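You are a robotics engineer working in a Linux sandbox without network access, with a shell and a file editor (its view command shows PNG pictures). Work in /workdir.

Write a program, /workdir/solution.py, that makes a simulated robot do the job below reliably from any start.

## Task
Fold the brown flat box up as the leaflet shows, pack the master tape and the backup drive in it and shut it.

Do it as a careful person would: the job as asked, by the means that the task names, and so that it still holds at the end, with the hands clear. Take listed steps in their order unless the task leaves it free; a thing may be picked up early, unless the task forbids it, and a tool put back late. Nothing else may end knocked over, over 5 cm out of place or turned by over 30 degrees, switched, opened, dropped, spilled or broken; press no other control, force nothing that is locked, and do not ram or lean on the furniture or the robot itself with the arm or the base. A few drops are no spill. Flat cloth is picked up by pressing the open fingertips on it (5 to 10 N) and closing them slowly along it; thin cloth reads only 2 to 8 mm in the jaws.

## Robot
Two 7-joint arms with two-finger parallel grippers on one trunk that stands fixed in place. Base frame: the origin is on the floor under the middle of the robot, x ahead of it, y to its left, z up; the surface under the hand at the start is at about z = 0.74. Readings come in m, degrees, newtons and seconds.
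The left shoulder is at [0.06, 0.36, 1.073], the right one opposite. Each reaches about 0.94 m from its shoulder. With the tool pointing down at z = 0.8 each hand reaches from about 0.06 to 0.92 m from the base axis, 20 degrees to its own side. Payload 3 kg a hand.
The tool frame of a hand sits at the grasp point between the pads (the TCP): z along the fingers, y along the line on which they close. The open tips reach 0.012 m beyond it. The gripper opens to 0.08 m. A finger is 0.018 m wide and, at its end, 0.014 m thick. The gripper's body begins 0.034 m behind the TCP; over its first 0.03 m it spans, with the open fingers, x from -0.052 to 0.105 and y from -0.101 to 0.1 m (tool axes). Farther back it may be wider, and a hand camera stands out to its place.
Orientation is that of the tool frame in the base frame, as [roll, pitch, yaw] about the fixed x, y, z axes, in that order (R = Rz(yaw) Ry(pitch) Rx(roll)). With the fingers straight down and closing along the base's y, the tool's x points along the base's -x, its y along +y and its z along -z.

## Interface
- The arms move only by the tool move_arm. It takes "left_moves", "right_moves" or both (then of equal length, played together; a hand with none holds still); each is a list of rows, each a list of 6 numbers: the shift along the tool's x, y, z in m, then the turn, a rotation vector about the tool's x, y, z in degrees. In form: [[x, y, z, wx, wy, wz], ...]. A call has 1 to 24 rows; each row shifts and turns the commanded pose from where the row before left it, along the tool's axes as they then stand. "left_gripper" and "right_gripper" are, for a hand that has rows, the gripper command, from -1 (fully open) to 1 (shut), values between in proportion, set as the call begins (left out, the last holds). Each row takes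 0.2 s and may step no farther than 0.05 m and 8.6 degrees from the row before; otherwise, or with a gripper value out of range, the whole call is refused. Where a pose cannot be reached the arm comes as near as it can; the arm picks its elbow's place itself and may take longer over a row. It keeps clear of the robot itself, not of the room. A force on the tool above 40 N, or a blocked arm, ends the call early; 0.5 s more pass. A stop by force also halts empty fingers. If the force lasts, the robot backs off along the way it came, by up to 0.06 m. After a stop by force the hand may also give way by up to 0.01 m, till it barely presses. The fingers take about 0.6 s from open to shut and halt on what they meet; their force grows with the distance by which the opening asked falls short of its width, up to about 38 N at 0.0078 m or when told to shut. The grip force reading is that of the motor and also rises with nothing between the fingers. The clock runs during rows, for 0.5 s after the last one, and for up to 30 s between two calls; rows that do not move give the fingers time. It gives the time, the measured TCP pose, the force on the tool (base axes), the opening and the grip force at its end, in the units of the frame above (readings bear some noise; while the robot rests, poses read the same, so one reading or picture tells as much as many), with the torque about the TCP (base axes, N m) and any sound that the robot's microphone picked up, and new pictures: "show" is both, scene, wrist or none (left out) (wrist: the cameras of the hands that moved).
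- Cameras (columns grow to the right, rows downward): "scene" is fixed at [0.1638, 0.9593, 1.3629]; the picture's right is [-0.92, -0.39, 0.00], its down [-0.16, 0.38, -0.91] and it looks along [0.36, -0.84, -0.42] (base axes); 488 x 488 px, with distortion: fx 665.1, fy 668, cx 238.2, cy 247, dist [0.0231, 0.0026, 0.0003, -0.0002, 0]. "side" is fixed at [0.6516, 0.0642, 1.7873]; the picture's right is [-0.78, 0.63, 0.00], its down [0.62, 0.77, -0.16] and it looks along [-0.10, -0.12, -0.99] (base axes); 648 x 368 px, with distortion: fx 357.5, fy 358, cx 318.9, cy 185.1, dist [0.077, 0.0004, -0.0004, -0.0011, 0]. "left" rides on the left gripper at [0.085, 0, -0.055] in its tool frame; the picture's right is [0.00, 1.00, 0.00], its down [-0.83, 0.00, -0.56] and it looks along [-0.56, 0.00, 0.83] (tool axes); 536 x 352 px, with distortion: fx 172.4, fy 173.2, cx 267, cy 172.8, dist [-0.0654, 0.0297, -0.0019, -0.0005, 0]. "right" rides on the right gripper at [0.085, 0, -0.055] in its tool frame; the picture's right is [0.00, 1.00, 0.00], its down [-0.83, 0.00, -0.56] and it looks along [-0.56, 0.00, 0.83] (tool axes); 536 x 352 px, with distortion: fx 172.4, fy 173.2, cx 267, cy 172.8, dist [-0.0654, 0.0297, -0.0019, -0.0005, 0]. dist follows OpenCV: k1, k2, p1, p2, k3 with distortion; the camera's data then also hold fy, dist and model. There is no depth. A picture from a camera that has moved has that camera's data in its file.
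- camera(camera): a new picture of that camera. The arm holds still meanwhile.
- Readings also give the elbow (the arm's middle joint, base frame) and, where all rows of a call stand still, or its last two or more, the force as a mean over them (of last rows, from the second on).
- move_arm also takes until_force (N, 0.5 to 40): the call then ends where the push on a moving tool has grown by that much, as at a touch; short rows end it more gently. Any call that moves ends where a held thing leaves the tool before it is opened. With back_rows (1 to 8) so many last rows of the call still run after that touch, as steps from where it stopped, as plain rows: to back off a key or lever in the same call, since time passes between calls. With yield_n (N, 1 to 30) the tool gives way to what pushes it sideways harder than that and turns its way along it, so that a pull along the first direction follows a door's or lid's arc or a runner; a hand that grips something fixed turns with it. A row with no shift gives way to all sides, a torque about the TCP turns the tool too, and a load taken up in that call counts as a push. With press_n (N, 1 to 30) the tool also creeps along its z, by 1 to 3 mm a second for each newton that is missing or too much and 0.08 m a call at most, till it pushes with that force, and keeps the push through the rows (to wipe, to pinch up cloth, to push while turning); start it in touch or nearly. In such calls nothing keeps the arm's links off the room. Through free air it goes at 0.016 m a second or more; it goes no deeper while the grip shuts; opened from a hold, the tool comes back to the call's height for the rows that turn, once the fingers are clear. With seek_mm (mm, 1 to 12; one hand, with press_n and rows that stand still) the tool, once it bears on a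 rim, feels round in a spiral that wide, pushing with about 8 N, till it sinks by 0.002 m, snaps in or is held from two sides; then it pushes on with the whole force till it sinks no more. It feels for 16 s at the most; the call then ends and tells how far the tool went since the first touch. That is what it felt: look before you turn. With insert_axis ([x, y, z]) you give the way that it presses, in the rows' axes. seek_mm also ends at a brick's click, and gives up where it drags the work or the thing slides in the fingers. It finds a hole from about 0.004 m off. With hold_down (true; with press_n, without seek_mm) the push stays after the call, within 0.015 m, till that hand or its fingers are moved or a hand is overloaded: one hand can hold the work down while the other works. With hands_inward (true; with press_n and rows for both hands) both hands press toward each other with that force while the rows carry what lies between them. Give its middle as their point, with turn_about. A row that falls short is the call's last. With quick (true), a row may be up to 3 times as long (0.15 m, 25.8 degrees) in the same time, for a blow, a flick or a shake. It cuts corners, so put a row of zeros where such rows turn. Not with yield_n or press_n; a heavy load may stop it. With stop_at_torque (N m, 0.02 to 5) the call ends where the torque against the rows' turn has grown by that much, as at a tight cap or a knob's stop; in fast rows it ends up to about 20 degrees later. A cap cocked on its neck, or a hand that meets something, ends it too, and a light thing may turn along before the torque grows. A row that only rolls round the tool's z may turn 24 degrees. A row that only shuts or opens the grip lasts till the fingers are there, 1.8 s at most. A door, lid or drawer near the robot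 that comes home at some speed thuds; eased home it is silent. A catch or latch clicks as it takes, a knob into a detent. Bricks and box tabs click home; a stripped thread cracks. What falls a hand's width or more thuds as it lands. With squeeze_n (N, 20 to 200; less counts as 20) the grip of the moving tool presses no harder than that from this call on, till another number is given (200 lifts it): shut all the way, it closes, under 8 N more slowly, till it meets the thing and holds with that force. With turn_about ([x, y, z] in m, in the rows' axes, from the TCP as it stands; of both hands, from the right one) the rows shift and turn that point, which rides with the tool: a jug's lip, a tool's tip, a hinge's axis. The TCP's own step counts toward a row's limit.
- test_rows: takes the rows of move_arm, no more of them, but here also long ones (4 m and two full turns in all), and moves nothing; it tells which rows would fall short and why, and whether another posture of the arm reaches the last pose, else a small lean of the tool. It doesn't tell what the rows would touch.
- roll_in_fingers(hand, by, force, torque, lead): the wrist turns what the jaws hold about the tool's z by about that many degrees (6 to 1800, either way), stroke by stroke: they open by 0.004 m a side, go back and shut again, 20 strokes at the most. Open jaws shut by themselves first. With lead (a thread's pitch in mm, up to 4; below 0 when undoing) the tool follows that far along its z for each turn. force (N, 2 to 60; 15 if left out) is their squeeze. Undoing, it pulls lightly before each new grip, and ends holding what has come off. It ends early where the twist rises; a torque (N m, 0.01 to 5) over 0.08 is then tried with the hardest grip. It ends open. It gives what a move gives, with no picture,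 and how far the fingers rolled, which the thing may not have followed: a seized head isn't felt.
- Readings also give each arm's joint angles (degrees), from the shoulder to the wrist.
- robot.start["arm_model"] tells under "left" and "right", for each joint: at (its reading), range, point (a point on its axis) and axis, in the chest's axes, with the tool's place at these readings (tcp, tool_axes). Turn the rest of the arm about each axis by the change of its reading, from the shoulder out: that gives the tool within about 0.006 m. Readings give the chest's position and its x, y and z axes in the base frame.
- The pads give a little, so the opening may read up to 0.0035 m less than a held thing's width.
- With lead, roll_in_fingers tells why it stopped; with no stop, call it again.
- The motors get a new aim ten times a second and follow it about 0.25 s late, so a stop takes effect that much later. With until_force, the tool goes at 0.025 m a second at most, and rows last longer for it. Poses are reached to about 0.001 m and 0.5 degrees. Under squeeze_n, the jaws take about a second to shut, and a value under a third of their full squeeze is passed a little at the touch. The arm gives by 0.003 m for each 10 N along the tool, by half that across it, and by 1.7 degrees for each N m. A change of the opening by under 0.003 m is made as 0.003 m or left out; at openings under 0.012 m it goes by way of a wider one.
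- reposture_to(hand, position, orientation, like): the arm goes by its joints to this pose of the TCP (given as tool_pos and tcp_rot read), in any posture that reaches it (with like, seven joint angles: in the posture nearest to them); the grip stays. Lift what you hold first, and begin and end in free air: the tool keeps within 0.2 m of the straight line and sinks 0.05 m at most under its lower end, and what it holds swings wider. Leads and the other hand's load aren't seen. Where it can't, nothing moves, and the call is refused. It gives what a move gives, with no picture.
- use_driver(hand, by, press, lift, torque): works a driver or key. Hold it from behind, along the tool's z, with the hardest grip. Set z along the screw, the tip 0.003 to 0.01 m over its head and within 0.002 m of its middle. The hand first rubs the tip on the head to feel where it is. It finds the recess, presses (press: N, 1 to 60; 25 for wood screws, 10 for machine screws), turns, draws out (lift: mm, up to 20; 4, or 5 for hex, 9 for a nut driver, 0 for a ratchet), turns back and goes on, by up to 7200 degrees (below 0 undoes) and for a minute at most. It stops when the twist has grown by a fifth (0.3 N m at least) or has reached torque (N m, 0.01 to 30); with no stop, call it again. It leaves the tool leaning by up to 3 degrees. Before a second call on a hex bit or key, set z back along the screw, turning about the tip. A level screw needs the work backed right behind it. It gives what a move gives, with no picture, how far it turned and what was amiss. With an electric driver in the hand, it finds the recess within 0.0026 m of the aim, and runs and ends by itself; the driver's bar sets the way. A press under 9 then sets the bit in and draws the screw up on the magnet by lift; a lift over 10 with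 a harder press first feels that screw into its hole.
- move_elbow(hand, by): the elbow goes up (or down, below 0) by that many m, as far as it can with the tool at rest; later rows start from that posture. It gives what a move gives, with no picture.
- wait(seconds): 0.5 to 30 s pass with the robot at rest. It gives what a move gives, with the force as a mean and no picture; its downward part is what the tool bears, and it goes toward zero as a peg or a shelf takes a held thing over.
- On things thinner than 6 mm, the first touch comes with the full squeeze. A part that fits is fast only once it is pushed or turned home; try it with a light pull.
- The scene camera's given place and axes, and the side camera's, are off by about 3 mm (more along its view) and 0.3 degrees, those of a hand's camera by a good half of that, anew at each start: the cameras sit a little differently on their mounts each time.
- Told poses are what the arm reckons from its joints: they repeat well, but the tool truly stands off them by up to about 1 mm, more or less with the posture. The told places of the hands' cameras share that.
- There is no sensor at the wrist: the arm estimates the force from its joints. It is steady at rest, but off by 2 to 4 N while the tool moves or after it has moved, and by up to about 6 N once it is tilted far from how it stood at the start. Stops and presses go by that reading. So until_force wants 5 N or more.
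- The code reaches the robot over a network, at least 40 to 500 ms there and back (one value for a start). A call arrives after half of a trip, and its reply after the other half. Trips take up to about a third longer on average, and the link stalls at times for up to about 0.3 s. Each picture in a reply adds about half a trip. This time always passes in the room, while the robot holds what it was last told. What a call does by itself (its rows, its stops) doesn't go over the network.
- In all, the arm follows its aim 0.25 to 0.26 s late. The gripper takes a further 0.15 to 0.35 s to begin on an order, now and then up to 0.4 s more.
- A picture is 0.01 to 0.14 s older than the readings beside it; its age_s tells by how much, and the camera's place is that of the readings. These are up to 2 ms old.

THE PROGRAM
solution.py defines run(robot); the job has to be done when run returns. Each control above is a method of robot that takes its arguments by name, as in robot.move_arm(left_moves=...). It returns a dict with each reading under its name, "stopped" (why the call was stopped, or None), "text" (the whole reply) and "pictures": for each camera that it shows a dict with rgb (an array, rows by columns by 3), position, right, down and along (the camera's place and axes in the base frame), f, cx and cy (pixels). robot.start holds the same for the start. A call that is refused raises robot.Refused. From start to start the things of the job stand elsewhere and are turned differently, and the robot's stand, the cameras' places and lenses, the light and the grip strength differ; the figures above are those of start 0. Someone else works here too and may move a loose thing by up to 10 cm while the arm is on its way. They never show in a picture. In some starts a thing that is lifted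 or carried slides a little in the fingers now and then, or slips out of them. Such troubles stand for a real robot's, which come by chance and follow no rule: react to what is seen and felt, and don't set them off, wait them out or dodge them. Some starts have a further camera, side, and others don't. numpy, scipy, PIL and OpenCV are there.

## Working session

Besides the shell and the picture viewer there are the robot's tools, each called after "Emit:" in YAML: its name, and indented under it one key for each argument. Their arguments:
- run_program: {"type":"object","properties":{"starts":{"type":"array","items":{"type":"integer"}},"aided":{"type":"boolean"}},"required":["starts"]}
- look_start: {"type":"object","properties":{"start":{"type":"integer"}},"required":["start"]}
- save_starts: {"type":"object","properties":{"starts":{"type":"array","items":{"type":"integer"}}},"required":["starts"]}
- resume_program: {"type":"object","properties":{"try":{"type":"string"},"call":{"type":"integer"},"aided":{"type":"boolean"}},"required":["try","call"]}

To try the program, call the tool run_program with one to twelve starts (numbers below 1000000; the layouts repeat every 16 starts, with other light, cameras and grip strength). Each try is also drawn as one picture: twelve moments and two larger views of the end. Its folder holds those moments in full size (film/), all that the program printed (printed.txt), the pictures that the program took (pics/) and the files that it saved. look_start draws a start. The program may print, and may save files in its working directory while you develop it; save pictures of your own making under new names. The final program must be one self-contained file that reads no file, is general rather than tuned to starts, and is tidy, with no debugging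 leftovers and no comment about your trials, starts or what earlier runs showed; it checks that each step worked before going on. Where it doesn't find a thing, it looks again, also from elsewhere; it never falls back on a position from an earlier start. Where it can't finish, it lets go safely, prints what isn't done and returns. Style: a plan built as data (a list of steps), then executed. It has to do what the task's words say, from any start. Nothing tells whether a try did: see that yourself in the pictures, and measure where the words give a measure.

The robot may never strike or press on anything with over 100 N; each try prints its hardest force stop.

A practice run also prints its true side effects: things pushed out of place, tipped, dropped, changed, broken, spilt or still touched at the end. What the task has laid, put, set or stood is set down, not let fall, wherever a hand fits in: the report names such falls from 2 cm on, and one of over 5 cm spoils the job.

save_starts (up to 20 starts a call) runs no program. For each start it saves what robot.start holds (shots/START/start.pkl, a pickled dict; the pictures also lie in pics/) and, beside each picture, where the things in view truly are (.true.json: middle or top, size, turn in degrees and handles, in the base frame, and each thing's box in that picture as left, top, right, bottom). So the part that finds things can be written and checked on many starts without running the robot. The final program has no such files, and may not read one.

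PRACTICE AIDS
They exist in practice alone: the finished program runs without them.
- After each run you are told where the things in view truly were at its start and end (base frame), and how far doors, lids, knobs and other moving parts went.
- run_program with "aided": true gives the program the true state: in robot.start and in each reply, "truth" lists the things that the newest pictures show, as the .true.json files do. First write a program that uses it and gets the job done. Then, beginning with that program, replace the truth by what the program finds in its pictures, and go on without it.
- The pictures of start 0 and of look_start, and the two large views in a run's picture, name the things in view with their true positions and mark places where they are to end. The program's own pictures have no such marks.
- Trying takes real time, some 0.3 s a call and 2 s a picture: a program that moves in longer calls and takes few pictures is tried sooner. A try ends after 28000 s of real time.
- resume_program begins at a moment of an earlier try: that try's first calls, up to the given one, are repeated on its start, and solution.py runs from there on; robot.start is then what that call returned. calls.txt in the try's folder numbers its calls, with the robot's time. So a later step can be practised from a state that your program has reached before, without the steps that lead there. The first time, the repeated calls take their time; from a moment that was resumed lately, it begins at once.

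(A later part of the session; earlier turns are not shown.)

View /workdir/tmp/a.png

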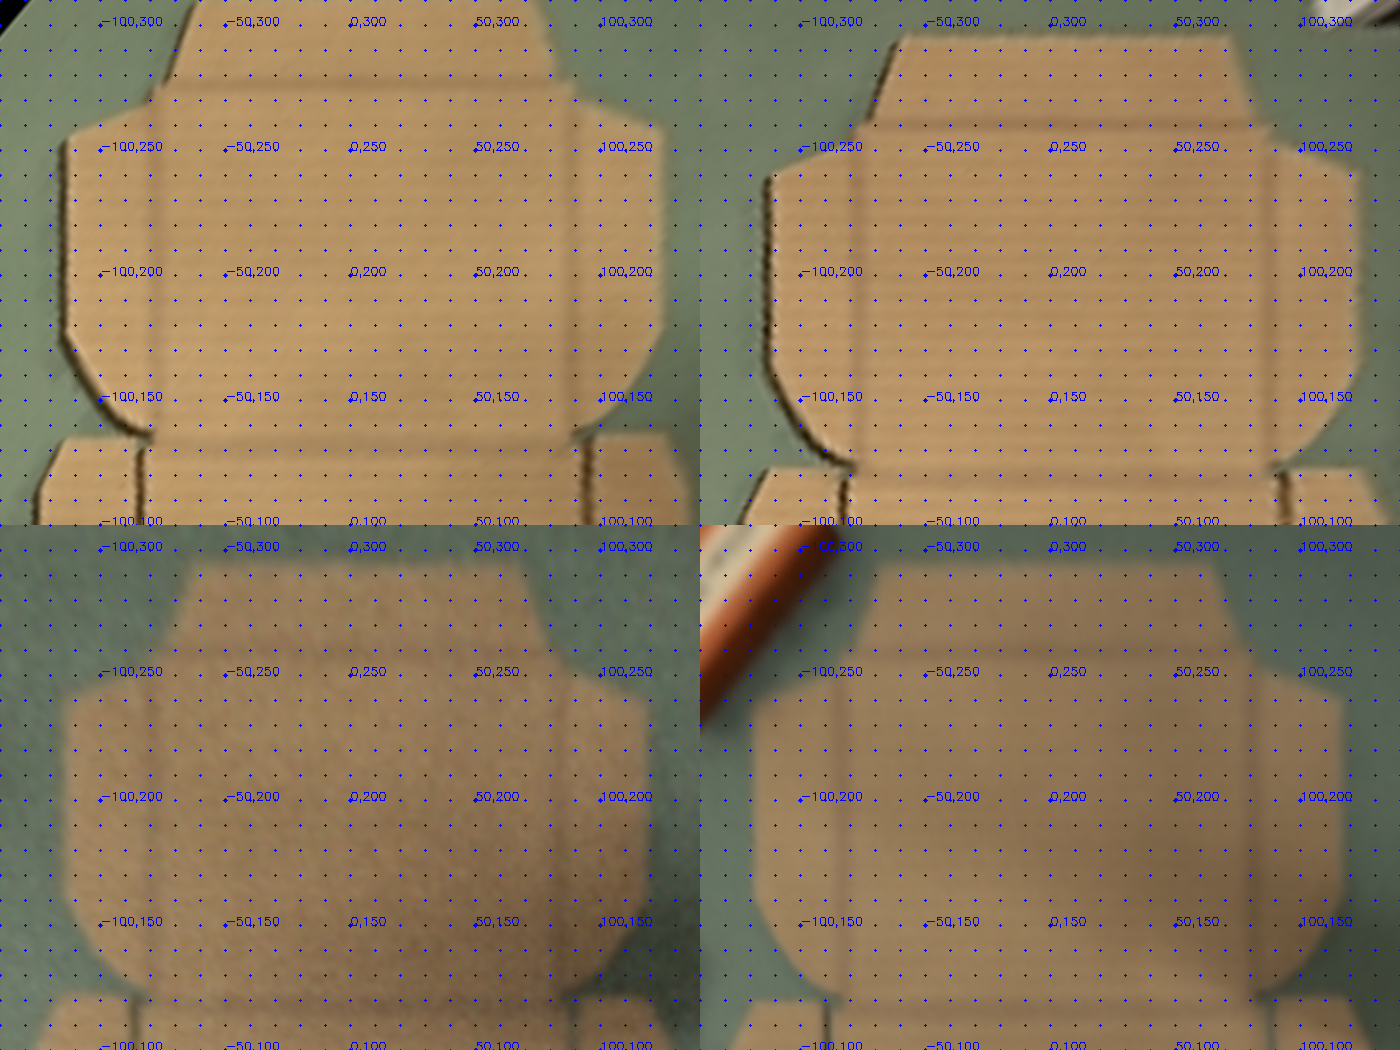

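```bash
cd /workdir && cat > tmp/maps.py <<'E'
import pickle,cv2,numpy as np,glob,json
def proj(c,P):
    d=P-c['position']; x=d@c['right']/(d@c['along']); y=d@c['down']/(d@c['along']); r2=x*x+y*y; k=c['dist']; g=1+k[0]*r2+k[1]*r2*r2
    return c['cx']+c['f']*(x*g+2*k[2]*x*y+k[3]*(r2+2*x*x)), c['cy']+c['fy']*(y*g+k[2]*(r2+2*y*y)+2*k[3]*x*y)
s=0.0025; ims=[]
for st in range(16):
    S=pickle.load(open(f'shots/{st}/start.pkl','rb')); c=S['pictures']['side']
    X,Y=np.meshgrid(np.arange(1.1,0.15,-s),np.arange(0.45,-0.65,-s),indexing='ij')
    P=np.dstack([X,Y,X*0+0.742])
    x,y=proj(c,P); im=cv2.remap(c['rgb'][:,:,::-1].copy(),x.astype('f4'),y.astype('f4'),cv2.INTER_CUBIC)
    im=np.clip(im*1.3,0,255).astype('u1')
    for u in range(2,11):
        for v in range(-6,5):
            cv2.circle(im,(int((0.45-v/10)/s),int((1.1-u/10)/s)),3 if (u,v)==(5,0) else 1,(255,0,0),-1)
    cv2.putText(im,str(st),(5,20),0,0.7,(0,255,255),2); ims.append(im)
cv2.imwrite('tmp/a.png',np.vstack([np.hstack(ims[i:i+4]) for i in range(0,16,4)]))
E
python3 tmp/maps.py
```

```text
(no output)
```

View /workdir/tmp/a.png

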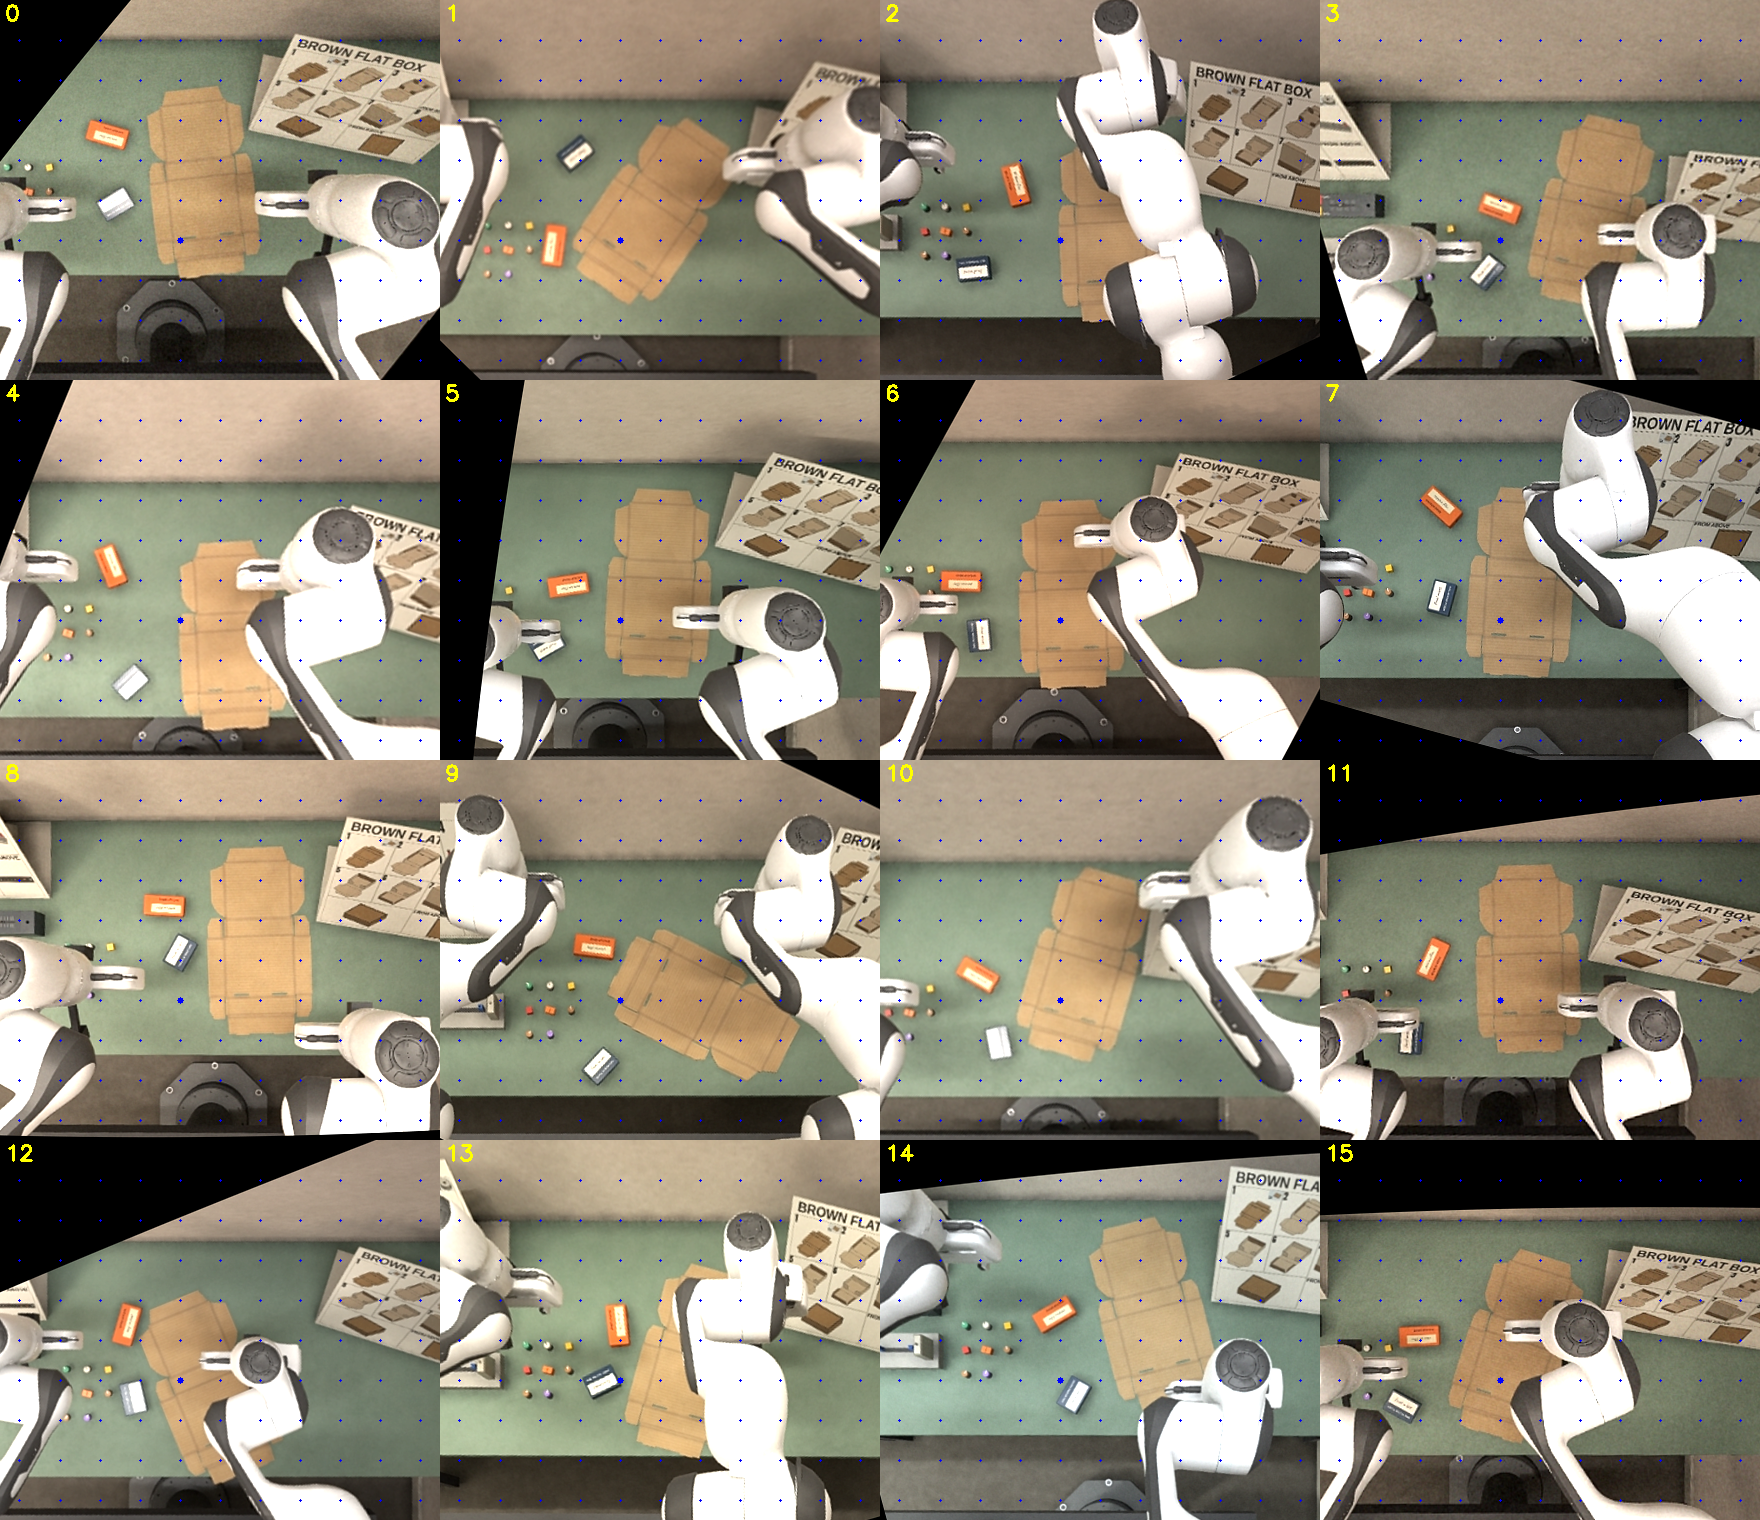

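```bash
cd /workdir; ls; ls dev runs tmp; cat dev/lib0.py; cat dev/e3.py
```

```text
dev
pics
runs
shots
solution.py
start0
tmp
dev:
e1.py
e2.py
e3.py
lib0.py

runs:
002_start10
003_start0
004_start0
005_start0
006_start0
007_start0
008_start0
009_start0
010_start0
011_start0
012_start0
013_start0
014_start0
015_start0
016_start7

tmp:
a.png
b.png
cat.py
hand.py
leaf.png
m_left.png
m_right.png
m_scene.png
m_side.png
maps.py
mont.py
top.py
top2.py
import numpy as np, cv2, math, pickle
from scipy.spatial.transform import Rotation as Rot, Slerp
np.set_printoptions(precision=4, suppress=True, linewidth=200)
def rpy(a): return Rot.from_euler('xyz', a, degrees=True).as_matrix()
def Rz(a): return Rot.from_euler('z', a, degrees=True).as_matrix()
def Rx(a): return Rot.from_euler('x', a, degrees=True).as_matrix()
def Ry(a): return Rot.from_euler('y', a, degrees=True).as_matrix()
DOWN = np.diag([-1., 1., -1.])
class Bot:
    def __init__(s, robot):
        s.r = robot; s.last = robot.start; s.cmd = {}
        for h in ('left', 'right'): s.sync(h)
    def meas(s, h): return np.array(s.last[h+'_tool_pos']), rpy(s.last[h+'_tcp_rot'])
    def sync(s, h): s.cmd[h] = s.meas(h)
    def rows(s, h, wps, step=0.04, turn=8.0):
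        p, R = s.cmd[h]; out = []
        for q, Q in wps:
            q = np.array(q, float); rv = Rot.from_matrix(R.T@Q).as_rotvec(degrees=True)
            n = max(1, int(math.ceil(max(np.linalg.norm(q-p)/step, np.linalg.norm(rv)/turn))))
            d = (q-p)/n; dR = Rot.from_rotvec(rv/n, degrees=True).as_matrix()
            for i in range(n):
                out.append([float(v) for v in np.r_[R.T@d, rv/n]]); p = p+d; R = R@dR
        return out, (p, R)
    def go(s, h, wps, step=0.04, turn=8.0, grip=None, show=None, **kw):
        rows, end = s.rows(h, wps, step, turn)
        for i in range(0, len(rows), 24):
            a = {h+'_moves': rows[i:i+24]}
            if grip is not None: a[h+'_gripper'] = grip
            if show and i+24 >= len(rows): a['show'] = show
            s.last = s.r.move_arm(**a, **kw)
            if s.last['stopped']:
                s.sync(h); return s.last
        s.cmd[h] = end
        return s.last
    def cam(s, c):
        r = s.r.camera(camera=c); return r['pictures'][c]
def ori(z, x):
    z = np.array(z, float); z /= np.linalg.norm(z); x = np.array(x, float); x = x-z*(x@z); x /= np.linalg.norm(x)
    return np.array([x, np.cross(z, x), z]).T
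LOG = open('log.txt', 'w')
def log(*a): print(*a, file=LOG, flush=True)
SHORT = {'right side':'RS','left side':'LS','right back ear':'RBE','left back ear':'LBE','right front ear':'RFE','left front ear':'LFE','back wall':'BW','lid':'LID','lid flap':'LF','right lid wing':'RW','left lid wing':'LW','front wall':'FW','wall top':'WT','inner wall':'IW'}
def tr(r):
    o = []
    for t in r.get('truth', []):
        n = t['name']
        if n == 'brown flat box': o.append('box%s y%s t%s' % (t['centre'], t['yaw'], t['tilt']))
        elif n[15:] in SHORT: o.append('%s=%g' % (SHORT[n[15:]], t['now']))
    return ' '.join(o)
class Box:
    def __init__(s, c, yaw): s.c = np.array([c[0], c[1], 0.74]); s.yaw = yaw; s.R = Rz(yaw)
    def P(s, p, R): return s.c+s.R@np.array(p, float), s.R@R
    def inv(s, p): return s.R.T@(np.array(p)-s.c)
def st(b, X, h, tag=''):
    r = b.last
    snd = [l for l in r['text'].split('\n') if 'sound' in l or 'heard' in l]
    log(tag, h[0], 't%.1f' % r['time_s'], 'p', np.round(X.inv(r[h+'_tool_pos'])*1000, 1), 'F', np.round(X.R.T@r[h+'_force'], 1), 'w%.1f' % (r[h+'_grip_width']*1000), (r['stopped'] or '')[:60], *snd, tr(r) if r.get('pictures') else '')
def hold(b, X, h, p, R, n=18):
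    p = np.array(p, float)
    b.go(h, [X.P(p+[0,0,0.03], R), X.P(p+[0,0,0.004], R)], grip=1)
    b.go(h, [X.P(p+[0,0,-0.008], R)], step=0.002, until_force=6)
    ax = (X.R@R).T@[0,0,-1]
    b.last = b.r.move_arm(**{h+'_moves': [[0]*6]*5}, press_n=n, hold_down=True, insert_axis=[float(v) for v in ax]); b.sync(h); st(b, X, h, 'hold')
def pressgo(b, h, wps, n, axis, step=0.04, **kw):
    rows, end = b.rows(h, wps, step)
    b.last = b.r.move_arm(**{h+'_moves': rows}, press_n=n, insert_axis=[float(v) for v in axis], **kw); b.sync(h)
def run(robot):
    b = Bot(robot); out=[]
    X = Box([0.533,-0.047],-93)
    R=ori([0,-0.5627,-0.8267],[0,-1,0])
    b.go('left',[([0.5,0.4,1.05],DOWN)])
    for c in ([0.03,0.05,0.28],[0.05,-0.09,0.15],[-0.05,-0.09,0.15],[-0.05,0.08,0.15],[0.05,0.08,0.15],[0.0,0.2,0.15]):
        R=ori([0,0.5627,-0.8267],[0,-1,0]) if 0 else ori([0,-0.5627,-0.8267],[0,-1,0])
        b.go('right',[X.P(np.array(c)-R@[0.085,0,-0.055],R)]); b.go('right',[b.cmd['right']]*2)
        out.append(b.cam('right'))
    pickle.dump(out,open('top.pkl','wb'))
```

View /workdir/start0/pics/000_scene.png

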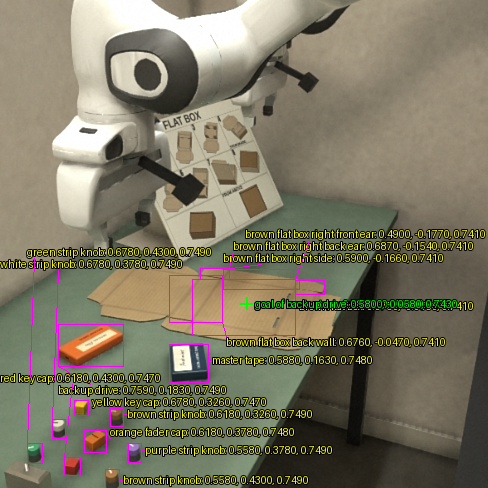

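```bash
cd /workdir; python3 -c "
import json
d=json.load(open('shots/0/pics/000_side.true.json')) if 0 else None
" ; ls shots/0 shots/0/pics; python3 - <<'E'
import json,glob
for f in sorted(glob.glob('/workdir/shots/0/pics/*.true.json'))[:4]:
    d=json.load(open(f))
    print(f)
    for t in (d if isinstance(d,list) else d.get('things',d)):
        if 'side.' in f: print(t)
E
```

```text
shots/0:
pics
start.pkl

shots/0/pics:
000_left.json
000_left.png
000_left.true.json
000_right.json
000_right.png
000_right.true.json
000_scene.json
000_scene.png
000_scene.true.json
000_side.json
000_side.png
000_side.true.json
/workdir/shots/0/pics/000_left.true.json
/workdir/shots/0/pics/000_right.true.json
/workdir/shots/0/pics/000_scene.true.json
/workdir/shots/0/pics/000_side.true.json
{'name': 'brown flat box', 'centre': [0.578, -0.058, 0.741], 'size': [0.173, 0.153, 0.003], 'yaw': -84.0, 'tilt': 0, 'foot_top_z': [0.74, 0.743], 'box': [272, 155, 351, 234]}
{'name': 'master tape', 'centre': [0.588, 0.163, 0.748], 'size': [0.08, 0.056, 0.017], 'yaw': -59.0, 'tilt': 0, 'foot_top_z': [0.74, 0.757], 'box': [341, 241, 374, 271]}
{'name': 'brown flat box inside', 'top': [0.58, -0.058, 0.743], 'size': [0.146, 0.116], 'yaw': -84.0}
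{'name': 'backup drive', 'centre': [0.759, 0.183, 0.749], 'size': [0.1, 0.05, 0.018], 'yaw': 74.0, 'tilt': 0, 'foot_top_z': [0.74, 0.758], 'box': [299, 281, 329, 322]}
{'name': 'brown strip knob', 'centre': [0.618, 0.326, 0.749], 'size': [0.017, 0.017, 0.019], 'yaw': -80.0, 'tilt': 0, 'foot_top_z': [0.74, 0.759], 'box': [383, 307, 390, 315]}
{'name': 'orange fader cap', 'centre': [0.618, 0.378, 0.748], 'size': [0.024, 0.016, 0.016], 'yaw': -105.0, 'tilt': 0, 'foot_top_z': [0.74, 0.756], 'box': [394, 321, 403, 332]}
{'name': 'yellow key cap', 'centre': [0.678, 0.326, 0.747], 'size': [0.015, 0.015, 0.015], 'yaw': -78.0, 'tilt': 0, 'foot_top_z': [0.74, 0.755], 'box': [366, 321, 374, 330]}
{'name': 'purple strip knob', 'centre': [0.558, 0.378, 0.749], 'size': [0.017, 0.017, 0.019], 'yaw': -110.0, 'tilt': 0, 'foot_top_z': [0.74, 0.759]}
{'name': 'white strip knob', 'centre': [0.678, 0.378, 0.749], 'size': [0.017, 0.017, 0.019], 'yaw': -65.0, 'tilt': 0, 'foot_top_z': [0.74, 0.759], 'box': [379, 337, 386, 345]}
{'name': 'red key cap', 'centre': [0.618, 0.43, 0.747], 'size': [0.015, 0.015, 0.015], 'yaw': -78.0, 'tilt': 0, 'foot_top_z': [0.74, 0.755]}
{'name': 'brown strip knob', 'centre': [0.558, 0.43, 0.749], 'size': [0.017, 0.017, 0.019], 'yaw': -125.0, 'tilt': 0, 'foot_top_z': [0.74, 0.759]}
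{'name': 'green strip knob', 'centre': [0.678, 0.43, 0.749], 'size': [0.017, 0.017, 0.019], 'yaw': -45.0, 'tilt': 0, 'foot_top_z': [0.74, 0.759], 'box': [391, 354, 399, 363]}
{'name': 'brown flat box right side', 'centre': [0.59, -0.166, 0.741], 'moves': 'turns', 'axis': [-0.99, -0.11, 0.0], 'pivot': [0.588, -0.144, 0.741], 'now': 0.0, 'shut_open': [90.0, 0.0], 'box': [263, 146, 308, 191]}
{'name': 'brown flat box right back ear', 'centre': [0.687, -0.154, 0.741], 'handles': [[0.705, -0.148, 0.741]], 'moves': 'turns', 'axis': [0.11, -0.99, 0.0], 'pivot': [0.663, -0.158, 0.741], 'now': 0.0, 'shut_open': [90.0, 0.0], 'box': [253, 181, 272, 202]}
{'name': 'brown flat box right front ear', 'centre': [0.49, -0.177, 0.741], 'handles': [[0.469, -0.175, 0.741]], 'moves': 'turns', 'axis': [-0.11, 0.99, 0.0], 'pivot': [0.517, -0.174, 0.741], 'now': -0.0, 'shut_open': [90.0, 0.0], 'box': [299, 137, 320, 155]}
{'name': 'brown flat box back wall', 'centre': [0.676, -0.047, 0.741], 'moves': 'turns', 'axis': [0.11, -0.99, 0.0], 'pivot': [0.654, -0.05, 0.741], 'now': -0.0, 'shut_open': [90.0, 0.0], 'box': [261, 192, 313, 245]}
```

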